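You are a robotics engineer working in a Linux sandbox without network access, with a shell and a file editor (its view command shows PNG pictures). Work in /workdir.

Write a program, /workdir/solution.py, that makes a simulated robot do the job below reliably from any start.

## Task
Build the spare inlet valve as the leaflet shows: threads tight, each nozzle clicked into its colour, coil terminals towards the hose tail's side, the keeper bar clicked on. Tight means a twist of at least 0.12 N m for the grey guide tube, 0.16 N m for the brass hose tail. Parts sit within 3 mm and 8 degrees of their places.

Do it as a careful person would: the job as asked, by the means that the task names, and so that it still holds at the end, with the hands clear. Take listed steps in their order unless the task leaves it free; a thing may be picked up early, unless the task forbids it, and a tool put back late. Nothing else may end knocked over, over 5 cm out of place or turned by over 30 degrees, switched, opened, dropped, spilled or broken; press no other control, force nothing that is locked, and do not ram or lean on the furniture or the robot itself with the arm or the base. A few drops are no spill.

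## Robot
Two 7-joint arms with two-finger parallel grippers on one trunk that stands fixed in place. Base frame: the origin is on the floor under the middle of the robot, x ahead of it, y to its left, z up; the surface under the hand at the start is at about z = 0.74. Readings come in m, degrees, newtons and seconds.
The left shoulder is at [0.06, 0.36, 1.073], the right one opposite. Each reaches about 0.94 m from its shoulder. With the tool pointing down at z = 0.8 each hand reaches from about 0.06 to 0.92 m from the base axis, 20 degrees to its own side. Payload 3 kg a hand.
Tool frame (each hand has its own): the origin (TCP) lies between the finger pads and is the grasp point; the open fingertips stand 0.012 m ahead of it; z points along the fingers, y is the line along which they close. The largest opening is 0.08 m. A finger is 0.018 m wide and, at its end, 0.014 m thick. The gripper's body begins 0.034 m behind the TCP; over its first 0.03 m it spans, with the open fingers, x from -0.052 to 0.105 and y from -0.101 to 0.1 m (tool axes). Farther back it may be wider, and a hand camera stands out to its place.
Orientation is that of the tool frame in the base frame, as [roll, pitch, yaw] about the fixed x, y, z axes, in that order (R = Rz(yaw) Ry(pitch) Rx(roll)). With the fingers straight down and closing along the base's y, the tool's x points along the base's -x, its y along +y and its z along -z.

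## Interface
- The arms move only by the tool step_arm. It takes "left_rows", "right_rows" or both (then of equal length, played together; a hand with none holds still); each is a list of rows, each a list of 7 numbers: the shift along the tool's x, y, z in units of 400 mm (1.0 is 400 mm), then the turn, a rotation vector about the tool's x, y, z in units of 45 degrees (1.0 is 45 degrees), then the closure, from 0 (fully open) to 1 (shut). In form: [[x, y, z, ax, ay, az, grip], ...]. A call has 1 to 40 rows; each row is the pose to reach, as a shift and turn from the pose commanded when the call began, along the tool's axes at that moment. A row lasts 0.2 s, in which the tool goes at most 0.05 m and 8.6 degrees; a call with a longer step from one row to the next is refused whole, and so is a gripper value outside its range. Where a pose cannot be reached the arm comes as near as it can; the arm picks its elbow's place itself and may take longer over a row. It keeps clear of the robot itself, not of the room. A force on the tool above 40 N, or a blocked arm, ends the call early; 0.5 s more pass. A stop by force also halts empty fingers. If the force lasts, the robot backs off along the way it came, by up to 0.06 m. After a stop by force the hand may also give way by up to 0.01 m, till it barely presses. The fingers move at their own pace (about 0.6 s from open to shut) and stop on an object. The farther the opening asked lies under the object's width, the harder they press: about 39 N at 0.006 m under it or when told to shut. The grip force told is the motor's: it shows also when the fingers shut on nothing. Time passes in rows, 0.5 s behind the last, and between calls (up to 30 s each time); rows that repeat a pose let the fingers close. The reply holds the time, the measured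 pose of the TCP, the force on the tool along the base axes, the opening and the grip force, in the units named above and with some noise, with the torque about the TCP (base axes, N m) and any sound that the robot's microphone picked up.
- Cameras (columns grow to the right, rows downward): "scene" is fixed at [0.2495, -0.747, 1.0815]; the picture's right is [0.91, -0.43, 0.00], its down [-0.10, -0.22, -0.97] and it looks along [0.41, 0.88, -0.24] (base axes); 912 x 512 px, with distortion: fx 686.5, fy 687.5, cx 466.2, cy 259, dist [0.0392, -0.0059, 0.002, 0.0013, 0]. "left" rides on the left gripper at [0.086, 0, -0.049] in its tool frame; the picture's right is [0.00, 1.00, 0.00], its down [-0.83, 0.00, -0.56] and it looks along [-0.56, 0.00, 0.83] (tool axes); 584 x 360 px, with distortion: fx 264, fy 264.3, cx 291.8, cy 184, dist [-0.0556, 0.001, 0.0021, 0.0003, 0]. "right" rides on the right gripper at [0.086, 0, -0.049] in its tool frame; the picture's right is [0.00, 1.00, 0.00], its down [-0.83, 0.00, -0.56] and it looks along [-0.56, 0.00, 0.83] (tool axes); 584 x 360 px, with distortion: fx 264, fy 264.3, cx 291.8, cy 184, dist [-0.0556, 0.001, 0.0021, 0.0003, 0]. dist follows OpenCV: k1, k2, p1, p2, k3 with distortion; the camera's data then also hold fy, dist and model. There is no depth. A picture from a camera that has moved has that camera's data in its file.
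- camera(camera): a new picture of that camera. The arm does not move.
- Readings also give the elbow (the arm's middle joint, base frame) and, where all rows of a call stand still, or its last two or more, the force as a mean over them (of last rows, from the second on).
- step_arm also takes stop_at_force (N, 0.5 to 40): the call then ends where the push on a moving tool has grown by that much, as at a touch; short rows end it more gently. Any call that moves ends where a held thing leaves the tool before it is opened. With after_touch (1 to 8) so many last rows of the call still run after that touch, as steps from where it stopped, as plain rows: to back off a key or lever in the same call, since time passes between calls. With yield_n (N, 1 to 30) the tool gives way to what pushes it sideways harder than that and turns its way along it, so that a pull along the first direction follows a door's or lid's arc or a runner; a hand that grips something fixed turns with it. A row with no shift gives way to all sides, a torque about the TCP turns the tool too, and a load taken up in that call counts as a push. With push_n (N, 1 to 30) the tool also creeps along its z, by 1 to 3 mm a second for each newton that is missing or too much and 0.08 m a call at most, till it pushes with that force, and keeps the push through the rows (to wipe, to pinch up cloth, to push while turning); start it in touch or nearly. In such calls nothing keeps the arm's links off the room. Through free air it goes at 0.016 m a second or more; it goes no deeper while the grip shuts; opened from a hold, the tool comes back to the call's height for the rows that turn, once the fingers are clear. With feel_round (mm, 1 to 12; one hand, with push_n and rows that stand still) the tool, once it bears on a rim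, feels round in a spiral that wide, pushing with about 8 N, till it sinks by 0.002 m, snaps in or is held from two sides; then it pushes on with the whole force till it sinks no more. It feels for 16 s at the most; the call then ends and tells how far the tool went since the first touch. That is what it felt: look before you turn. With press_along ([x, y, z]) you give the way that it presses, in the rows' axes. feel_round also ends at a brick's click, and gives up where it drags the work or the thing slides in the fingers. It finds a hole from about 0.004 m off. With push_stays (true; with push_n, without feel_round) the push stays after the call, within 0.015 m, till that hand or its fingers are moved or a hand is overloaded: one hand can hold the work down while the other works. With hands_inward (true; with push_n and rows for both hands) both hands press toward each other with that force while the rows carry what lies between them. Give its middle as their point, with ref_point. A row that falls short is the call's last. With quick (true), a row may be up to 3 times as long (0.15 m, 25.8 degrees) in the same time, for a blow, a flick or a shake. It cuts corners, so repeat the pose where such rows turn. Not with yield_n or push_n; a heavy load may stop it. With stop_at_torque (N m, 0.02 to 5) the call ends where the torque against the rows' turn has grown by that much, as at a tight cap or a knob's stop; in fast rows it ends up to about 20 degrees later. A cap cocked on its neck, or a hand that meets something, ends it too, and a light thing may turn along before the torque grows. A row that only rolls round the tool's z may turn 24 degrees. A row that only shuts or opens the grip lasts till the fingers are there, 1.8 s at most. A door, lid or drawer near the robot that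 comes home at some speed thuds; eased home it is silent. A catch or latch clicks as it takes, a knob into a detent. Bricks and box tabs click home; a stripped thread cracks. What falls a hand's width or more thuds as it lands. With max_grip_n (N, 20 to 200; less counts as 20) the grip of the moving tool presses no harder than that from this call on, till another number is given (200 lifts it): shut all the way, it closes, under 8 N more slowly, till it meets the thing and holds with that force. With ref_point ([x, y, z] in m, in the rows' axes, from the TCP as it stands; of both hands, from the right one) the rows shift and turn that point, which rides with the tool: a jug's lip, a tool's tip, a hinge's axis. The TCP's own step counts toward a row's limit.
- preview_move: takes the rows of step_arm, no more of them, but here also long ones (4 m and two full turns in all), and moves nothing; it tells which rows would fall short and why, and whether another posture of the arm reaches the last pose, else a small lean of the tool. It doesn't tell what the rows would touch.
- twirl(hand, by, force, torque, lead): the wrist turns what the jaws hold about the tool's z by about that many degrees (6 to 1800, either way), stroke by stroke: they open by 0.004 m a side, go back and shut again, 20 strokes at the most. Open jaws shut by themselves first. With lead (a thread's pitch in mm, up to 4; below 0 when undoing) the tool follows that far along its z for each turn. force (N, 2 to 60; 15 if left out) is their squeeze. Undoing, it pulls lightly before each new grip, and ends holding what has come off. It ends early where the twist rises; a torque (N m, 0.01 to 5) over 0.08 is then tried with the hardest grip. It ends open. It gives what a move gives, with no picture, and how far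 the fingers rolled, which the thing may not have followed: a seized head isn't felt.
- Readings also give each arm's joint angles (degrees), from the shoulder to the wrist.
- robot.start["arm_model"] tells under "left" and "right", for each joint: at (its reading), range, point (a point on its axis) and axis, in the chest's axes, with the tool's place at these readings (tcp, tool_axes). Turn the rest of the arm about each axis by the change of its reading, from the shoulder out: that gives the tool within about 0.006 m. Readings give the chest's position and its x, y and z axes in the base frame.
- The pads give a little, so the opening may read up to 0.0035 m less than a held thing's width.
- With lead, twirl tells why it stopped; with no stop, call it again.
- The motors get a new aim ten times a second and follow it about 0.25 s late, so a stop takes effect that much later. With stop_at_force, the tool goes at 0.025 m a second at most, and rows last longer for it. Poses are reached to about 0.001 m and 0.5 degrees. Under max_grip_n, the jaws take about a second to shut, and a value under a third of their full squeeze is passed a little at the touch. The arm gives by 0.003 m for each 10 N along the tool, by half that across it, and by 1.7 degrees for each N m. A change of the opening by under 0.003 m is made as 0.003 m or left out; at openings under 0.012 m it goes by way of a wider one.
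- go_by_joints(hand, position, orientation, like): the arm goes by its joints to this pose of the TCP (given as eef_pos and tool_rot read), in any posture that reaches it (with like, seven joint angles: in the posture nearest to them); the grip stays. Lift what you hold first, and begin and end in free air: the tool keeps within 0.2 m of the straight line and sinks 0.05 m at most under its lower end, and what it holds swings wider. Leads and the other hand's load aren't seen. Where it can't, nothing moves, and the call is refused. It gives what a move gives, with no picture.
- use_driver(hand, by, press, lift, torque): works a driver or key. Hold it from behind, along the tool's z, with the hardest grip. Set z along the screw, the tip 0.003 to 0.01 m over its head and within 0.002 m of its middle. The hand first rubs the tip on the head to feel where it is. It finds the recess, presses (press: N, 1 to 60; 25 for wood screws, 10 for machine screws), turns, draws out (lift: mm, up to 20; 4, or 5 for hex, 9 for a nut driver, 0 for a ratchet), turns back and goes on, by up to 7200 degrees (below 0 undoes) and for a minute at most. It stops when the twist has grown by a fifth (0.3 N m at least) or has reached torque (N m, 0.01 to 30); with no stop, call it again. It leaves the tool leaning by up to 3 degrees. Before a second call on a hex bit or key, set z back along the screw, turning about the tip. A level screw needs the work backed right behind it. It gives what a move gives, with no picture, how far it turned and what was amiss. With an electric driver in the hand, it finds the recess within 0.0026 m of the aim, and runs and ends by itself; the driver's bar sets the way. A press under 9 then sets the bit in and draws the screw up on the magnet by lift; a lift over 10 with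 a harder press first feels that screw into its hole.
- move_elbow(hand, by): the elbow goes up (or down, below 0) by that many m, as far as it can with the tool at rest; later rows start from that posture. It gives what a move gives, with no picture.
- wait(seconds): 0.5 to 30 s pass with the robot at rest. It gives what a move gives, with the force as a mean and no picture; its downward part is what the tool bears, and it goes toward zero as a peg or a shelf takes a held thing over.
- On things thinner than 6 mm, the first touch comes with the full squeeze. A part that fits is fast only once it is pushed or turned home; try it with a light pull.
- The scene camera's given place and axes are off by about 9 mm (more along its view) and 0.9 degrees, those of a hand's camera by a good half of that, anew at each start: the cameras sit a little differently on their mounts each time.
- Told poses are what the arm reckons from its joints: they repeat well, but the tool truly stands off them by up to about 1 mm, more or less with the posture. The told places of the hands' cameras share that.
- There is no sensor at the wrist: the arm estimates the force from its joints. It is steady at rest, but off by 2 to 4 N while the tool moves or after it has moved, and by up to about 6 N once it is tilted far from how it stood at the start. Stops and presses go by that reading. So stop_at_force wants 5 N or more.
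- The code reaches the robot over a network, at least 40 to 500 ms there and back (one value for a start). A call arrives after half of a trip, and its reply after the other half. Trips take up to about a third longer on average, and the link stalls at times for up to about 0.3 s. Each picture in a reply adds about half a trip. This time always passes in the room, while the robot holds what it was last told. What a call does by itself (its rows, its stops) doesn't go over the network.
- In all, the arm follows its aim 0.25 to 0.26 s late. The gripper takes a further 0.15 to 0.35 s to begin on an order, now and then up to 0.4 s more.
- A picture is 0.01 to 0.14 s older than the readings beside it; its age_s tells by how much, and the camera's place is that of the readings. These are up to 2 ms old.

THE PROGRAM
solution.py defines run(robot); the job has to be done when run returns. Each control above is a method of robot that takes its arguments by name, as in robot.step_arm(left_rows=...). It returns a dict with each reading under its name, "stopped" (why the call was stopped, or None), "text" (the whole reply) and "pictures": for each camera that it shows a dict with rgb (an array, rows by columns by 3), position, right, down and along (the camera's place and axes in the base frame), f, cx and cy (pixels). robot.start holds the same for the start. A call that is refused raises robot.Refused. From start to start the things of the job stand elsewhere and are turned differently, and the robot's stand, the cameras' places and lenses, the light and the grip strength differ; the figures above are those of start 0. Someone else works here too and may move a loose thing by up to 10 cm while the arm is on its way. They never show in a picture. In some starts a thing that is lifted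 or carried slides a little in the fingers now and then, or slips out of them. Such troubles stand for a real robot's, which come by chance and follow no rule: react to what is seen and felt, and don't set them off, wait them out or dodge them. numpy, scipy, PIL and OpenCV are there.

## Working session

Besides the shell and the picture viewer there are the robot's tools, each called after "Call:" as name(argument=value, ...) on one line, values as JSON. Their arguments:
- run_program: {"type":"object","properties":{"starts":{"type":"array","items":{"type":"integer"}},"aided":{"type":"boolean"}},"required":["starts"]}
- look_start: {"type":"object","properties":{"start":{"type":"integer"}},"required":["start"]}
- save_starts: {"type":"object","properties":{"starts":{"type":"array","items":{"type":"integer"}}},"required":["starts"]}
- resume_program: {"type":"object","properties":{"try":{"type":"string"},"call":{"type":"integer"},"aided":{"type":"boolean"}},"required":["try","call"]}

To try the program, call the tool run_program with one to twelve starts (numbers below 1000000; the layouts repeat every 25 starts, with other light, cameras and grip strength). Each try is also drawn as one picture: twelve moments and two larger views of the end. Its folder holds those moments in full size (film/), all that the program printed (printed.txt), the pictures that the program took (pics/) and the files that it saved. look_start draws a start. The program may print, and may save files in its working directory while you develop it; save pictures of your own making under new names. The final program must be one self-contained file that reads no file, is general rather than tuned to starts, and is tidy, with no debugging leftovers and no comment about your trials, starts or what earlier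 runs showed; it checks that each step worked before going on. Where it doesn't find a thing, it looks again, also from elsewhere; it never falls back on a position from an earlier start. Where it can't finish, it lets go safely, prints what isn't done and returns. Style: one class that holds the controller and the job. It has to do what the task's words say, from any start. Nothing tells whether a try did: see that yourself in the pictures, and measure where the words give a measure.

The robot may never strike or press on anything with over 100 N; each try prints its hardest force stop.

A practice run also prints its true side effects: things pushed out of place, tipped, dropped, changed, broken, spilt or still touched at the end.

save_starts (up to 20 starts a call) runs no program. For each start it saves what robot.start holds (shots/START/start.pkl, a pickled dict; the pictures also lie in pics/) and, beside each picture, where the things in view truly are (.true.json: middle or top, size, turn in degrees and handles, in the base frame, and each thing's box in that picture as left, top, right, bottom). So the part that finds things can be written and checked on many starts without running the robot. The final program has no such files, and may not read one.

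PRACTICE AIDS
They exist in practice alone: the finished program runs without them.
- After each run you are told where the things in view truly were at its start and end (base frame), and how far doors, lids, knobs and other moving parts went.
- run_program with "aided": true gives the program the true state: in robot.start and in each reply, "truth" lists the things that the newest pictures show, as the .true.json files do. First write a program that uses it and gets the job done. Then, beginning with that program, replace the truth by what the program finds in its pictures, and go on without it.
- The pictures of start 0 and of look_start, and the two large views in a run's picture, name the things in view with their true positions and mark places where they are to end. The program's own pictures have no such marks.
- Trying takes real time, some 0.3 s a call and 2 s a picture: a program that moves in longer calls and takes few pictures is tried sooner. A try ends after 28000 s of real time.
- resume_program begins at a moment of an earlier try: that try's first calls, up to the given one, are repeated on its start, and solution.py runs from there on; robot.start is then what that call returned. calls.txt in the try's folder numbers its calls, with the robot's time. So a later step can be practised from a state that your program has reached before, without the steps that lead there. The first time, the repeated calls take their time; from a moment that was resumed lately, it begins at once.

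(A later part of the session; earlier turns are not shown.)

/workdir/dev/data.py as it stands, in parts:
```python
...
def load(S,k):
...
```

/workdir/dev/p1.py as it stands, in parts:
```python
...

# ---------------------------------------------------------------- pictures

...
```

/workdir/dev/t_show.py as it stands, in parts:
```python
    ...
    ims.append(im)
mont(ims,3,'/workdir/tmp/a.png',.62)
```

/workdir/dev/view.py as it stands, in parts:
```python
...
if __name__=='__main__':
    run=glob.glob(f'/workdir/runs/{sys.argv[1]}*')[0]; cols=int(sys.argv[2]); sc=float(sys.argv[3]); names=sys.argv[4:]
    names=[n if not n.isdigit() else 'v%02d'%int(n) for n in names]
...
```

View /workdir/runs/011_start0/film.png

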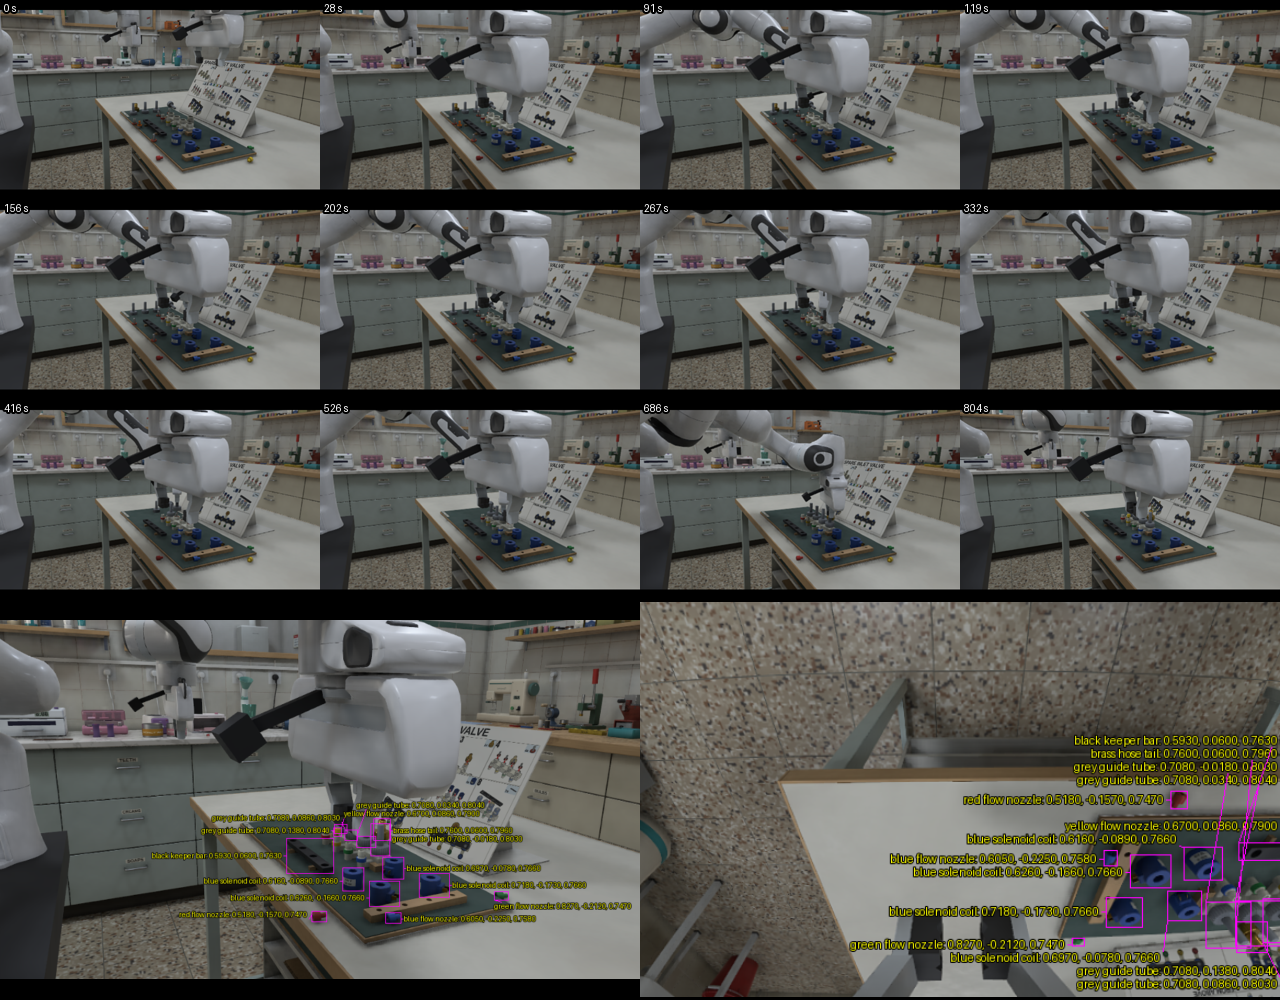

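```bash
cd /workdir; grep -n "=== advance" runs/011_start0/log.txt | tail -1; tail -62 runs/011_start0/log.txt | head -44 | cut -c1-250; echo; sed -n '/^#50 /,/^#86 /p' runs/011_start0/log.txt | grep -v "^stroke" | cut -c1-150 | head -12; ls runs/011_start2 runs/011_start2/film
```

```text
513:=== advance red nozzle state369 real 1077 cpu 60
#341 t736 insert>screw>grip R[1] 708.4,-18.2,825.9 F1,1,-1 Tz-0.03 w20.9/0
#342 t736 insert>screw R[1] 707.4,-18.5,825.9 F0,1,-0 Tz-0.09 w20.9/0
=== advance red nozzle state342 real 989 cpu 57
#343 t741 inspect>travel>move R[15] 759.8,-276.0,846.9 F1,-0,-0 Tz-0.05 w30.7/0
#344 inspect>look cam right
#345 t745 inspect>travel>move R[15] 746.2,-280.8,793.0 F0,-1,1 Tz0.02 w30.7/0
#346 inspect>look cam right
route yellow nozzle [ 749.08 -279.75  747.67] 91.83 1.44 right  handover seat
#347 t747 reach_for>move R[2] 746.4,-280.8,780.7 F0,0,1 Tz0.11 w16.8/0
#348 t749 reach_for>feel R[7] 746.2,-281.0,752.8 F1,0,0 Tz0.21 w16.8/0 {'stop_at_force': 8}
#349 t750 reach_for>close_on>grip R[1] 746.2,-281.2,752.7 F1,0,0 Tz0.20 w5.8/39
#350 t755 hand_over>travel>move R[19] 598.0,-6.0,901.3 F1,-0,-0 Tz0.02 w5.8/39
#351 t758 hand_over>travel>move L[13] 597.2,108.8,1005.0 F1,0,1 Tz-0.22 w34.2/0
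#352 t760 hand_over>move L[6] 597.1,59.2,956.2 F-0,1,-0 Tz-0.03 w34.2/0
#353 hand_over>look cam left
#354 t762 hand_over>move L[10] 598.0,39.2,937.0 F0,1,1 Tz-0.12 w34.2/0
#355 hand_over>look cam left
handover [ 0.08 -0.46 -0.38  0.25  1.52  0.  ] 0.5
#356 t763 hand_over>reach_for>move L[2] 597.1,36.4,935.2 F1,2,1 Tz-0.14 w24.4/0
#357 t766 hand_over>reach_for>feel L[8] 597.4,15.5,915.5 F2,1,1 Tz-0.13 w24.4/0 {'stop_at_force': 8}
#358 t767 reach_for>close_on>grip L[1] 597.5,15.6,915.5 F2,1,1 Tz-0.09 w12.8/39
#359 t768 hand_over>let_go>grip R[1] 597.8,-5.7,901.5 F2,-1,-1 Tz-0.02 w13.9/0
#360 t769 hand_over>move R[4] 597.8,-70.8,963.3 F2,0,-0 Tz-0.10 w13.9/0
#361 t773 park>travel>move R[16] 419.6,-429.7,979.1 F-0,-1,0 Tz-0.12 w13.9/0
#362 t777 insert>travel>move L[18] 667.5,86.4,815.4 F1,-1,0 Tz0.16 w12.8/39
#363 insert>look cam left
in hand [-0.3   0.01 -0.07 -0.02 -1.63 -0.  ] 0.37
body [-0.39  0.83 -0.29  0.   -0.    0.06] 0.52
#364 t778 insert>move L[2] 668.0,86.9,815.5 F1,-1,-0 Tz0.19 w12.8/40
#365 t781 insert>feel L[10] 668.4,86.1,803.7 F1,-1,0 Tz0.25 w12.8/39 {'stop_at_force': 6} STOP stopped in row 9 (left hand): the force on the tool changed by as much as was asked; the commanded pose now lies on the row's line, as far along as the too
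foot 30.52 28
#366 t789 insert L[3] 670.8,85.8,800.9 F0,1,-1 Tz0.07 w12.8/39 {'push_n': 8, 'feel_round': 4} STOP stopped in row 3 (left hand): it sank and bears again, or is held from two sides; the commanded pose is now the measured one ['the left tool went since
#367 t790 insert>feel L[3] 670.8,85.8,800.9 F1,1,-2 Tz0.08 w12.8/38 {'stop_at_force': 6} STOP stopped in row 3 (left hand): the force on the tool changed by as much as was asked; the commanded pose now lies on the row's line, as far along as the tool
foot 27.72 28
#368 t794 insert>feel L[13] 671.5,85.8,800.3 F-8,3,23 Tz0.05 w12.8/39 {'stop_at_force': 28}
foot 27.12 25.5
#369 t796 insert>let_go>grip L[1] 671.5,85.8,800.3 F1,-0,-1 Tz0.07 w20.6/0
=== advance red nozzle state369 real 1077 cpu 60
#370 t804 park>travel>move L[18] 419.6,429.3,970.1 F2,-1,-0 Tz-0.04 w20.6/0
Traceback (most recent call last):
  File "/workdir/dev/wrap.py", line 64, in run
    else: b.build()
          ~~~~~~~^^
  File "/workdir/runs/011_start0/sol.py", line 1336, in build

#50 t116 insert>let_go>grip L[1] 760.2,59.8,815.8 F0,0,0 Tz0.08 w22.3/0
#51 t119 screw>travel>move L[13] 760.7,59.7,815.2 F2,-0,0 Tz0.17 w22.3/0
#52 t120 insert>screw>move L[2] 759.6,60.3,814.2 F2,-1,0 Tz0.12 w22.3/0
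#53 t122 insert>screw>grip L[1] 759.8,60.0,814.3 F2,-1,0 Tz0.10 w15.7/39
#54 t128 insert>screw L[23] 760.4,59.7,813.6 F1,-0,-1 Tz0.03 w15.7/39 {'stop_at_torque': 0.15}
#55 t129 insert>screw>grip L[1] 760.4,59.7,814.5 F2,-0,-1 Tz-0.01 w23.8/0
#56 t135 insert>screw L[24] 759.8,59.5,814.7 F1,-1,-0 Tz0.10 w23.8/0
#57 t136 insert>screw>move L[2] 759.7,59.6,814.4 F1,-1,-0 Tz0.03 w23.8/0
#58 t137 insert>screw>grip L[1] 759.7,59.7,814.4 F1,-1,-0 Tz0.03 w15.4/39
#59 t139 insert>screw L[23] 759.7,59.8,814.2 F0,0,-0 Tz0.12 w15.4/39 {'stop_at_torque': 0.15} STOP stopped in row 6 (left hand): the torque grew by th
#60 t140 insert>screw>grip L[1] 759.7,59.8,814.2 F0,-0,-0 Tz0.15 w24.4/0
#61 t142 insert>screw L[6] 759.9,59.8,814.2 F1,-1,0 Tz0.12 w24.4/0
runs/011_start2:
calls.txt
film
film.png
log.txt
pics
printed.txt
rec
sol.py
solution.py

runs/011_start2/film:
00_0s.png
01_8s.png
02_15s.png
03_20s.png
04_27s.png
05_35s.png
06_78s.png
07_84s.png
08_90s.png
09_97s.png
10_103s.png
11_104s.png
```

View /workdir/runs/011_start2/film.png

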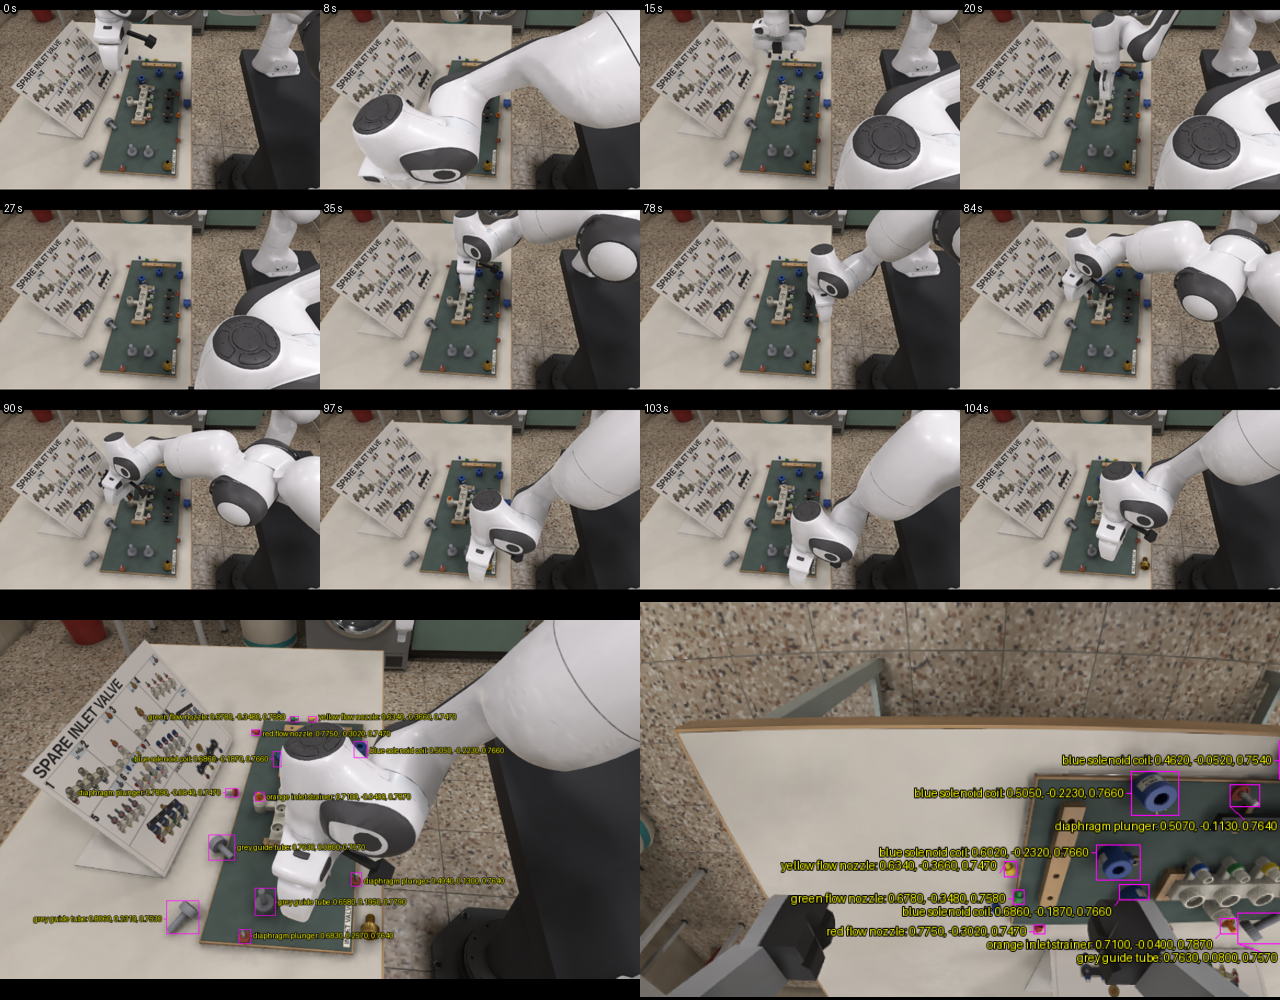

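```bash
cd /workdir; cat > dev/rv.py <<'EOF'
"rv.py RUN scale crop(x0,y0,x1,y1|-) cols n1 n2 ... -> tmp/a.png"
import sys,pickle,glob,cv2,numpy as np
run=glob.glob(f'/workdir/runs/{sys.argv[1]}*')[0]; sc=float(sys.argv[2]); cols=int(sys.argv[4]); ims=[]
for n in sys.argv[5:]:
    r=pickle.load(open(f'{run}/rec/{n}.pkl','rb'))[2]; im=np.array(next(iter(r['pictures'].values()))['rgb'])[...,::-1]
    if sys.argv[3]!='-': x0,y0,x1,y1=map(int,sys.argv[3].split(',')); im=im[y0:y1,x0:x1]
    im=cv2.resize(np.ascontiguousarray(im),None,fx=sc,fy=sc,interpolation=cv2.INTER_CUBIC); cv2.putText(im,n,(3,14),0,.5,(0,255,255),1); ims.append(im)
while len(ims)%cols: ims.append(ims[0]*0)
cv2.imwrite('/workdir/tmp/a.png',np.vstack([np.hstack(ims[i:i+cols]) for i in range(0,len(ims),cols)]))
EOF
python3 dev/rv.py 011_start0 3 190,100,390,280 2 363 355; grep "^#366" runs/011_start0/log.txt | cut -c200-600; python3 - <<'EOF'
import pickle
for n in (361,362,363,364,365,366,367,368,369,370):
    r=pickle.load(open(f'/workdir/runs/011_start0/rec/{n}.pkl','rb'))[2]
    print(n,r.get('left_eef_pos'),r.get('left_tool_rot'),r.get('left_joint angles'),[t for t in r.get('truth',[]) if 'yellow' in str(t)][:1] if n in(363,) else '')
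EOF
ls runs/004_start2 | head -50 | tr '\n' ' '
```

```text
 is now the measured one ['the left tool went since the first touch: [0.0025, -0.0003, -0.0026]', 'stopped in row 3 (left hand): it sank and bears again, or is held from two sides; the commanded pose is now the measured one']
361 [0.5975, 0.0159, 0.9154] [-179.8, 44.6, 90.4] [-107.4, -35.7, 126.8, 114.9, 90.2, 63.3, -122.6] 
362 [0.6675, 0.0864, 0.8154] [179.7, 0.1, -179.9] [-105.8, -67.0, 116.6, 94.7, 66.4, 63.6, -9.3] 
363 None None None [{'name': 'yellow flow nozzle', 'centre': [0.667, 0.086, 0.804], 'size': [0.014, 0.014, 0.02], 'yaw': 0.0, 'tilt': 1, 'foot_top_z': [0.794, 0.814]}]
364 [0.668, 0.0869, 0.8155] [179.9, -1.5, 180.0] [-106.9, -67.0, 116.8, 93.5, 65.7, 65.5, -9.0] 
365 [0.6684, 0.0861, 0.8037] [179.9, -1.4, -180.0] [-107.4, -67.9, 117.7, 93.0, 66.4, 64.7, -9.1] 
366 [0.6708, 0.0858, 0.8009] [179.6, -1.5, -179.8] [-107.9, -68.5, 117.8, 92.1, 66.2, 64.9, -8.6] 
367 [0.6708, 0.0858, 0.8009] [179.6, -1.5, -179.8] [-107.9, -68.5, 117.8, 92.1, 66.3, 64.9, -8.6] 
368 [0.6715, 0.0858, 0.8003] [179.7, -1.4, -179.9] [-108.1, -68.6, 118.0, 92.0, 66.4, 64.7, -8.8] 
369 [0.6715, 0.0858, 0.8003] [179.8, -1.3, -179.9] [-107.9, -68.5, 117.9, 92.2, 66.5, 64.5, -8.9] 
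370 [0.4196, 0.4293, 0.9701] [179.8, -0.3, 179.9] [-74.9, -50.7, 65.7, 154.8, 51.3, 64.2, -49.3] 
calls.txt film film.png pics printed.txt solution.py v01.pkl v02.pkl v03.pkl v04.pkl v05.pkl v07.pkl v08.pkl v09.pkl v10.pkl v11.pkl v12.pkl v13.pkl v14.pkl v15.pkl v16.pkl v17.pkl v18.pkl v19.pkl v20.pkl v21.pkl v22.pkl v23.pkl v24.pkl v25.pkl v26.pkl v27.pkl v28.pkl v29.pkl v30.pkl v31.pkl v32.pkl v33.pkl v34.pkl v35.pkl x.pkl 
```

View /workdir/tmp/a.png

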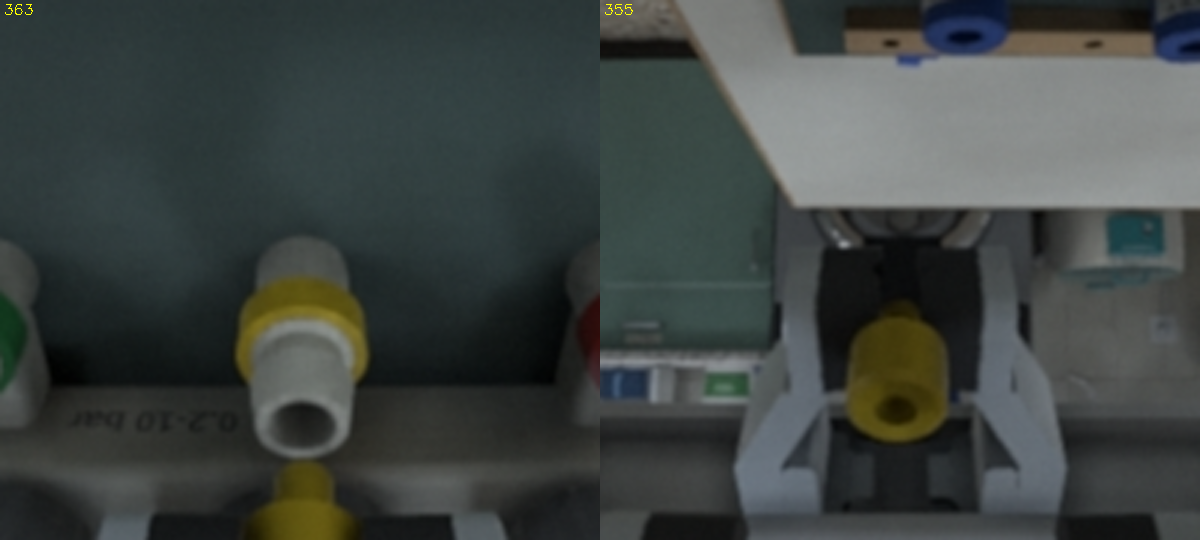

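```bash
cd /workdir; cat > dev/rj.py <<'EOF'
import sys,pickle,glob,re,numpy as np
run=glob.glob(f'/workdir/runs/{sys.argv[1]}*')[0]; thr=float(sys.argv[2]) if len(sys.argv)>2 else 15
who={int(m[1]):m[2] for m in re.finditer(r'^#(\d+) t\d+ (\S*)',open(run+'/log.txt').read(),re.M)}
last={}
for n in sorted(who):
    r=pickle.load(open(f'{run}/rec/{n}.pkl','rb'))[2]
    for h in('left','right'):
        q=np.array(r[h+'_joint angles']); e=np.array(r[h+'_elbow']); p=np.array(r[h+'_eef_pos']); s=np.array([.06,.36*(1 if h=='left' else -1),1.073])
        from scipy.spatial.transform import Rotation as Ro
        w=p-.207*Ro.from_euler('xyz',r[h+'_tool_rot'],degrees=True).as_matrix()[:,2]-s; w/=np.linalg.norm(w)
        up=np.array([0,0,1])-w[2]*w; up/=np.linalg.norm(up); sw=np.degrees(np.arctan2((e-s)@np.cross(up,w),(e-s)@up))
        if h not in last or abs(sw-last[h])>thr:
            last[h]=sw; print(n,who[n][-22:],h[0],(p*1000).round().astype(int),np.round(r[h+'_tool_rot']).astype(int),q.round().astype(int),'swivel %.0f ez %.2f'%(sw,e[2]))
EOF
python3 dev/rj.py 011_start0 14; python3 -c "
import pickle
s=pickle.load(open('/workdir/runs/011_start0/rec/start.pkl','rb'))
print([j['range'] for j in s['arm_model']['left']['joints']] if 'joints' in s['arm_model']['left'] else s['arm_model']['left'])"
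```

```text
1 survey>sweep l [520 220 990] [180   0 180] [  8  -5   8 138   1  48  16] swivel -1 ez 1.40
1 survey>sweep r [ 520 -220  990] [ 180    0 -180] [ 11  -5   6 138   1  48  16] swivel 1 ez 1.40
14 survey>travel>move r [683  59 879] [ 180    0 -100] [ 24  50  15  72 -14  60 -40] swivel -13 ez 1.21
18 survey>travel>move r [683  80 880] [180   0 120] [41 52 -8 68  8 61 92] swivel 8 ez 1.20
20 park>travel>move r [ 419 -429  981] [-180    0  180] [ 14 -27 -27 158 -16  48   2] swivel -12 ez 1.39
21 survey>travel>move l [684  60 880] [-180    0  100] [  9  40  20  92 -16  51 -45] swivel 14 ez 1.27
25 survey>travel>move l [684  40 880] [-180    0 -120] [30 39 -4 90  3 51 85] swivel -3 ez 1.27
46 insert>travel>move l [759  59 844] [180   0 150] [ 15  55  13  68 -12  57  -1] swivel 13 ez 1.19
54 insert>screw l [760  60 814] [-180    0   15] [   3   63   32   66  -33   60 -128] swivel 33 ez 1.15
56 insert>screw l [760  60 815] [ 180    0 -165] [21 58  4 67 -4 56 40] swivel 4 ez 1.17
64 insert>screw l [760  60 813] [-180    0   15] [   4   63   31   66  -32   60 -128] swivel 32 ez 1.15
66 insert>screw l [760  60 814] [-180    0 -165] [21 58  3 67 -3 55 40] swivel 3 ez 1.17
69 insert>screw l [759  60 813] [-180    0   15] [   4   63   31   66  -32   60 -128] swivel 32 ez 1.16
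71 insert>screw l [760  60 813] [-180    0 -165] [21 58  3 67 -3 55 39] swivel 3 ez 1.17
74 insert>screw l [760  60 811] [-180    0   15] [   3   63   32   66  -33   60 -128] swivel 33 ez 1.15
76 insert>screw l [760  60 813] [ 180    0 -165] [22 58  2 67 -2 55 40] swivel 2 ez 1.17
123 inspect>travel>move l [752 241 853] [180   0  75] [-11  45  25  89 -23  50 -83] swivel 20 ez 1.24
137 inspect>travel>move l [588 295 840] [180   0 166] [ -5  20  12 131  -8  30  -1] swivel 5 ez 1.34
152 insert>screw l [708 138 828] [-180    0   96] [ -4  46  27  94 -26  47 -50] swivel 22 ez 1.24
154 insert>screw l [708 138 830] [-180    0 -150] [14 42  5 95 -5 44 52] swivel 4 ez 1.25
162 insert>screw l [708 138 828] [-180    0   30] [ -11   49   36   93  -36   50 -111] swivel 31 ez 1.23
164 insert>screw l [708 138 828] [-180    0 -150] [15 42  4 95 -4 44 51] swivel 4 ez 1.25
167 insert>screw l [708 138 827] [180   0  30] [ -12   49   37   93  -36   50 -111] swivel 31 ez 1.23
169 insert>screw l [708 138 828] [ 180    0 -150] [15 42  5 94 -4 44 51] swivel 4 ez 1.25
172 insert>screw l [708 138 826] [-180    0   37] [ -11   49   36   93  -35   50 -104] swivel 30 ez 1.23
174 insert>screw l [708 138 827] [ 180    0 -150] [16 42  3 94 -3 44 51] swivel 3 ez 1.25
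200 insert>screw l [708  86 828] [-180    0   78] [  1  49  27  88 -26  50 -65] swivel 23 ez 1.23
202 insert>screw l [708  86 830] [-180    0 -165] [19 44  5 89 -5 46 41] swivel 4 ez 1.24
220 insert>screw l [708  86 827] [-180    0   15] [  -5   52   35   87  -34   52 -123] swivel 30 ez 1.22
222 insert>screw l [708  86 829] [-180    0 -165] [20 44  4 89 -3 46 40] swivel 3 ez 1.24
225 insert>screw l [708  86 827] [-180    0   15] [  -5   51   34   88  -34   52 -124] swivel 30 ez 1.22
227 insert>screw l [708  87 827] [ 180    0 -165] [20 45  3 89 -3 46 40] swivel 3 ez 1.24
230 insert>screw l [708  86 826] [-180    0   27] [  -4   51   34   88  -34   52 -112] swivel 30 ez 1.22
232 insert>screw l [708  86 827] [ 180    0 -164] [20 45  3 89 -3 46 40] swivel 3 ez 1.24
255 insert>screw l [708  34 828] [-180    0   15] [   2   55   33   80  -33   55 -121] swivel 31 ez 1.20
257 insert>screw l [708  34 829] [-180    0 -165] [24 48  3 82 -3 50 44] swivel 3 ez 1.22
270 insert>screw l [707  34 828] [-180    0   42] [  5  53  29  81 -29  53 -97] swivel 26 ez 1.21
272 insert>screw l [709  34 828] [-180    0 -165] [26 48  1 82 -1 49 43] swivel 1 ez 1.22
275 insert>screw l [708  34 826] [-180    0   15] [   3   54   32   81  -32   54 -122] swivel 30 ez 1.20
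277 insert>screw l [708  34 827] [-180    0 -165] [25 49  2 82 -2 50 43] swivel 2 ez 1.22
290 hand_over>travel>move l [598   1 913] [-180   52   90] [ -30   47   62  120   32   19 -103] swivel 36 ez 1.26
291 hand_over>travel>move r [ 598 -140 1020] [ 135   30 -153] [ 46  10 -37 123  69  64 -72] swivel 8 ez 1.37
301 park>travel>move l [421 430 979] [180   0 180] [-71 -46  61 155  46  61 -46] swivel -40 ez 1.32
302 insert>travel>move r [708 -18 863] [-180    0 -151] [ 60  59 -48  77  45  63 -22] swivel 43 ez 1.19
307 screw>travel>move r [707 -19 829] [-180    0  -15] [  46   53  -25   79   25   54 -150] swivel 23 ez 1.20
310 insert>screw r [708 -19 828] [-180    0  165] [ 61  63 -49  76  50  62  20] swivel 48 ez 1.17
312 insert>screw r [708 -18 830] [180   0 -15] [  47   53  -25   79   25   54 -150] swivel 23 ez 1.20
315 insert>screw r [708 -19 827] [180   0 165] [ 62  64 -50  77  51  63  19] swivel 49 ez 1.16
317 insert>screw r [709 -18 828] [180   0 -15] [  46   54  -25   78   25   54 -150] swivel 23 ez 1.20
320 insert>screw r [708 -19 827] [-180    0  165] [ 62  64 -51  76  52  63  19] swivel 49 ez 1.16
322 insert>screw r [708 -18 828] [-180    0  -14] [  46   53  -24   78   24   54 -150] swivel 23 ez 1.20
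325 insert>screw r [708 -19 826] [-180    0  172] [ 62  64 -50  76  50  62  13] swivel 48 ez 1.16
327 insert>screw r [707 -18 827] [-180    0  -14] [  47   54  -26   79   26   53 -150] swivel 24 ez 1.20
345 inspect>travel>move r [ 746 -281  793] [ 180    0 -160] [ 43  59 -45  89  49  53 -40] swivel 43 ez 1.19
350 hand_over>travel>move r [598  -6 901] [-180   46  -90] [  47   28  -22  114   80   49 -123] swivel 14 ez 1.32
351 hand_over>travel>move l [ 597  109 1005] [-141   28  150] [-104  -22  114  121   76   68  -71] swivel -22 ez 1.35
361 park>travel>move r [ 420 -430  979] [ 180    0 -180] [ 12 -26 -24 158 -14  47  -1] swivel -10 ez 1.39
362 insert>travel>move l [668  86 815] [ 180    0 -180] [-106  -67  117   95   66   64   -9] swivel -60 ez 1.16
{'at': [7.37, -4.33, 7.31, 129.56, 0.67, 54.74, 14.24], 'range': [[-164.0, 164.0], [-99.0, 99.0], [-164.0, 164.0], [6.0, 174.0], [-164.0, 164.0], [-33.0, 179.0], [-209.0, 119.0]], 'point': [[0.06, 0.36, 0.0], [0.06, 0.36, 0.0], [0.0363, 0.3631, 0.3151], [0.1159, 0.3422, 0.3213], [0.4657, 0.2523, 0.1669], [0.4657, 0.2523, 0.1669], [0.551, 0.2306, 0.0599]], 'axis': [[0.0, 0.0, -1.0], [0.1282, 0.9917, 0.0], [0.0749, -0.0097, -0.9971], [0.253, 0.9674, 0.0096], [-0.7913, 0.2012, 0.5774], [0.2465, 0.9692, 0.0001], [0.0001, -0.0002, 1.0]], 'slides': [False, False, False, False, False, False, False], 'tcp': [0.551, 0.2306, -0.0401], 'tool_axes': [[-1.0, 0.0006, 0.0001], [0.0006, 1.0, 0.0002], [-0.0001, 0.0002, -1.0]]}
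```

```bash
cd /workdir; grep -E "insert>feel|insert L|insert R|insert>move|^in hand|^body \[" runs/011_start0/log.txt | sed -E "s/STOP stopped in row [0-9]+ \((left|right) hand\): //; s/the force on the tool changed.*//; s/it sank.*went since the first touch//; s/'stopped in.*//; s/\{'stop_at_force': 6\}//" | cut -c1-150 | sed -n 1,52p; grep -i -E "twirl|rolled" runs/007_start2/printed.txt | cut -c1-50,250-700 | head -8
```

```text
in hand [-0.6  -0.12 -0.57 -0.01 -2.87 -0.  ] 0.47
body [ 0.23  0.19  0.11 -0.    0.   -0.  ] 0.46
#36 t87 insert>move L[2] 761.0,59.9,824.3 F2,-0,-0 Tz0.18 w6.7/39
#37 t90 insert>feel L[12] 761.4,59.7,803.7 F1,0,3 Tz0.11 w6.7/39 
in hand [-0.49 -0.15  0.36 -0.03 -1.46 -0.  ] 0.32
body [-0.1   0.2  -0.21  0.    0.   -0.03] 0.52
#48 t110 insert>move L[2] 759.7,59.7,844.1 F0,-1,-1 Tz0.15 w15.4/39
#49 t114 insert>feel L[18] 760.2,59.8,815.9 F-0,1,0 Tz0.10 w15.4/39  
in hand [-0.16 -0.02 -0.23 -0.    0.93  0.  ] 0.27
body [ 0.15  0.51  0.04  0.   -0.   -0.07] 0.43
#96 t222 insert>move L[2] 707.5,138.2,821.6 F1,-1,-0 Tz-0.03 w6.7/39
#97 t224 insert>feel L[9] 707.9,138.3,805.8 F-0,-1,3 Tz0.14 w6.7/39 
in hand [-0.45 -0.06  0.41  0.    2.9   0.  ] 0.27
body [ 0.15  0.33 -0.24  0.   -0.   -0.03] 0.43
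#108 t245 insert>move L[2] 706.7,87.1,821.6 F1,-1,-0 Tz-0.04 w6.7/39
#109 t248 insert>feel L[9] 706.8,86.6,806.5 F0,-0,1 Tz0.04 w6.7/39  
in hand [ 0.33 -0.13 -0.11 -0.03  0.28  0.  ] 0.36
body [ 0.08  0.12  0.36 -0.    0.   -0.05] 0.44
#120 t267 insert>move L[2] 708.0,34.2,820.8 F1,0,-1 Tz0.13 w6.7/39
#121 t270 insert>feel L[9] 708.6,34.3,806.5 F-0,1,2 Tz0.17 w6.7/39 
in hand [-0.05  0.04 -0.33  0.    0.15  0.  ] 0.35
body [ 0.11  0.22 -0.11  0.    0.   -0.04] 0.39
#132 t290 insert>move L[2] 708.0,-18.5,820.8 F0,0,-0 Tz0.06 w6.7/39
#133 t292 insert>feel L[9] 707.8,-18.2,806.5 F0,1,3 Tz0.20 w6.7/39 
in hand [ 0.84 -0.06  0.11  0.04 -0.23  0.  ] 0.29
body [-0.02  0.41 -0.19  0.   -0.   -0.01] 0.44
#144 t312 insert>move L[2] 709.4,137.3,863.1 F-1,-1,-1 Tz0.04 w12.2/39
#145 t315 insert>feel L[20] 709.1,137.7,835.3 F1,-2,1 Tz0.11 w11.9/39  
#146 t318 insert L[3] 708.5,138.1,828.5 F0,-2,2 Tz0.10 w11.9/39 {'push_n': 8, 'feel_round': 4} : [-0.0007, 0.0005, -0.0069]', 
#147 t319 insert>feel L[3] 708.5,138.1,828.5 F1,-2,1 Tz0.10 w11.9/39  
in hand [ 0.75  0.01 -0.14  0.12  0.21 -0.  ] 0.23
body [-0.    0.42 -0.12  0.    0.    0.11] 0.46
#194 t417 insert>move L[2] 709.0,85.7,863.2 F1,0,-1 Tz0.05 w12.2/39
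#195 t422 insert>feel L[21] 708.1,86.2,828.5 F0,0,-1 Tz0.12 w12.2/39  
in hand [ 0.53 -0.12  0.21 -0.14  0.4   0.  ] 0.26
body [-0.15  0.43 -0.01  0.    0.    0.05] 0.46
#242 t522 insert>move L[2] 708.2,34.4,863.3 F0,-0,-1 Tz0.03 w12.2/39
#243 t526 insert>feel L[20] 708.5,34.8,835.9 F1,1,0 Tz0.18 w12.2/39  
#244 t530 insert L[3] 707.5,34.4,828.8 F2,1,2 Tz0.23 w11.9/39 {'push_n': 8, 'feel_round': 4} : [-0.0012, -0.0005, -0.0071]', 
#245 t531 insert>feel L[3] 707.5,34.4,828.8 F2,1,1 Tz0.21 w11.9/39  
in hand [ 0.16  0.04  0.67  0.07  2.13 -0.  ] 0.28
body [-0.2  -0.15 -0.05 -0.   -0.    0.16] 0.52
#304 t651 insert>move R[2] 706.9,-19.1,863.7 F0,-1,0 Tz-0.02 w12.8/39
#305 t656 insert>feel R[20] 707.7,-18.6,828.7 F4,2,-1 Tz-0.02 w12.5/39  
in hand [-0.3   0.01 -0.07 -0.02 -1.63 -0.  ] 0.37
body [-0.39  0.83 -0.29  0.   -0.    0.06] 0.52
#364 t778 insert>move L[2] 668.0,86.9,815.5 F1,-1,-0 Tz0.19 w12.8/40
#365 t781 insert>feel L[10] 668.4,86.1,803.7 F1,-1,0 Tz0.25 w12.8/39  
#366 t789 insert L[3] 670.8,85.8,800.9 F0,1,-1 Tz0.07 w12.8/39 {'push_n': 8, 'feel_round': 4} : [0.0025, -0.0003, -0.0026]', 
#367 t790 insert>feel L[3] 670.8,85.8,800.9 F1,1,-2 Tz0.08 w12.8/38  
#368 t794 insert>feel L[13] 671.5,85.8,800.3 F-8,3,23 Tz0.05 w12.8/39 {'stop_at_force': 28}
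```

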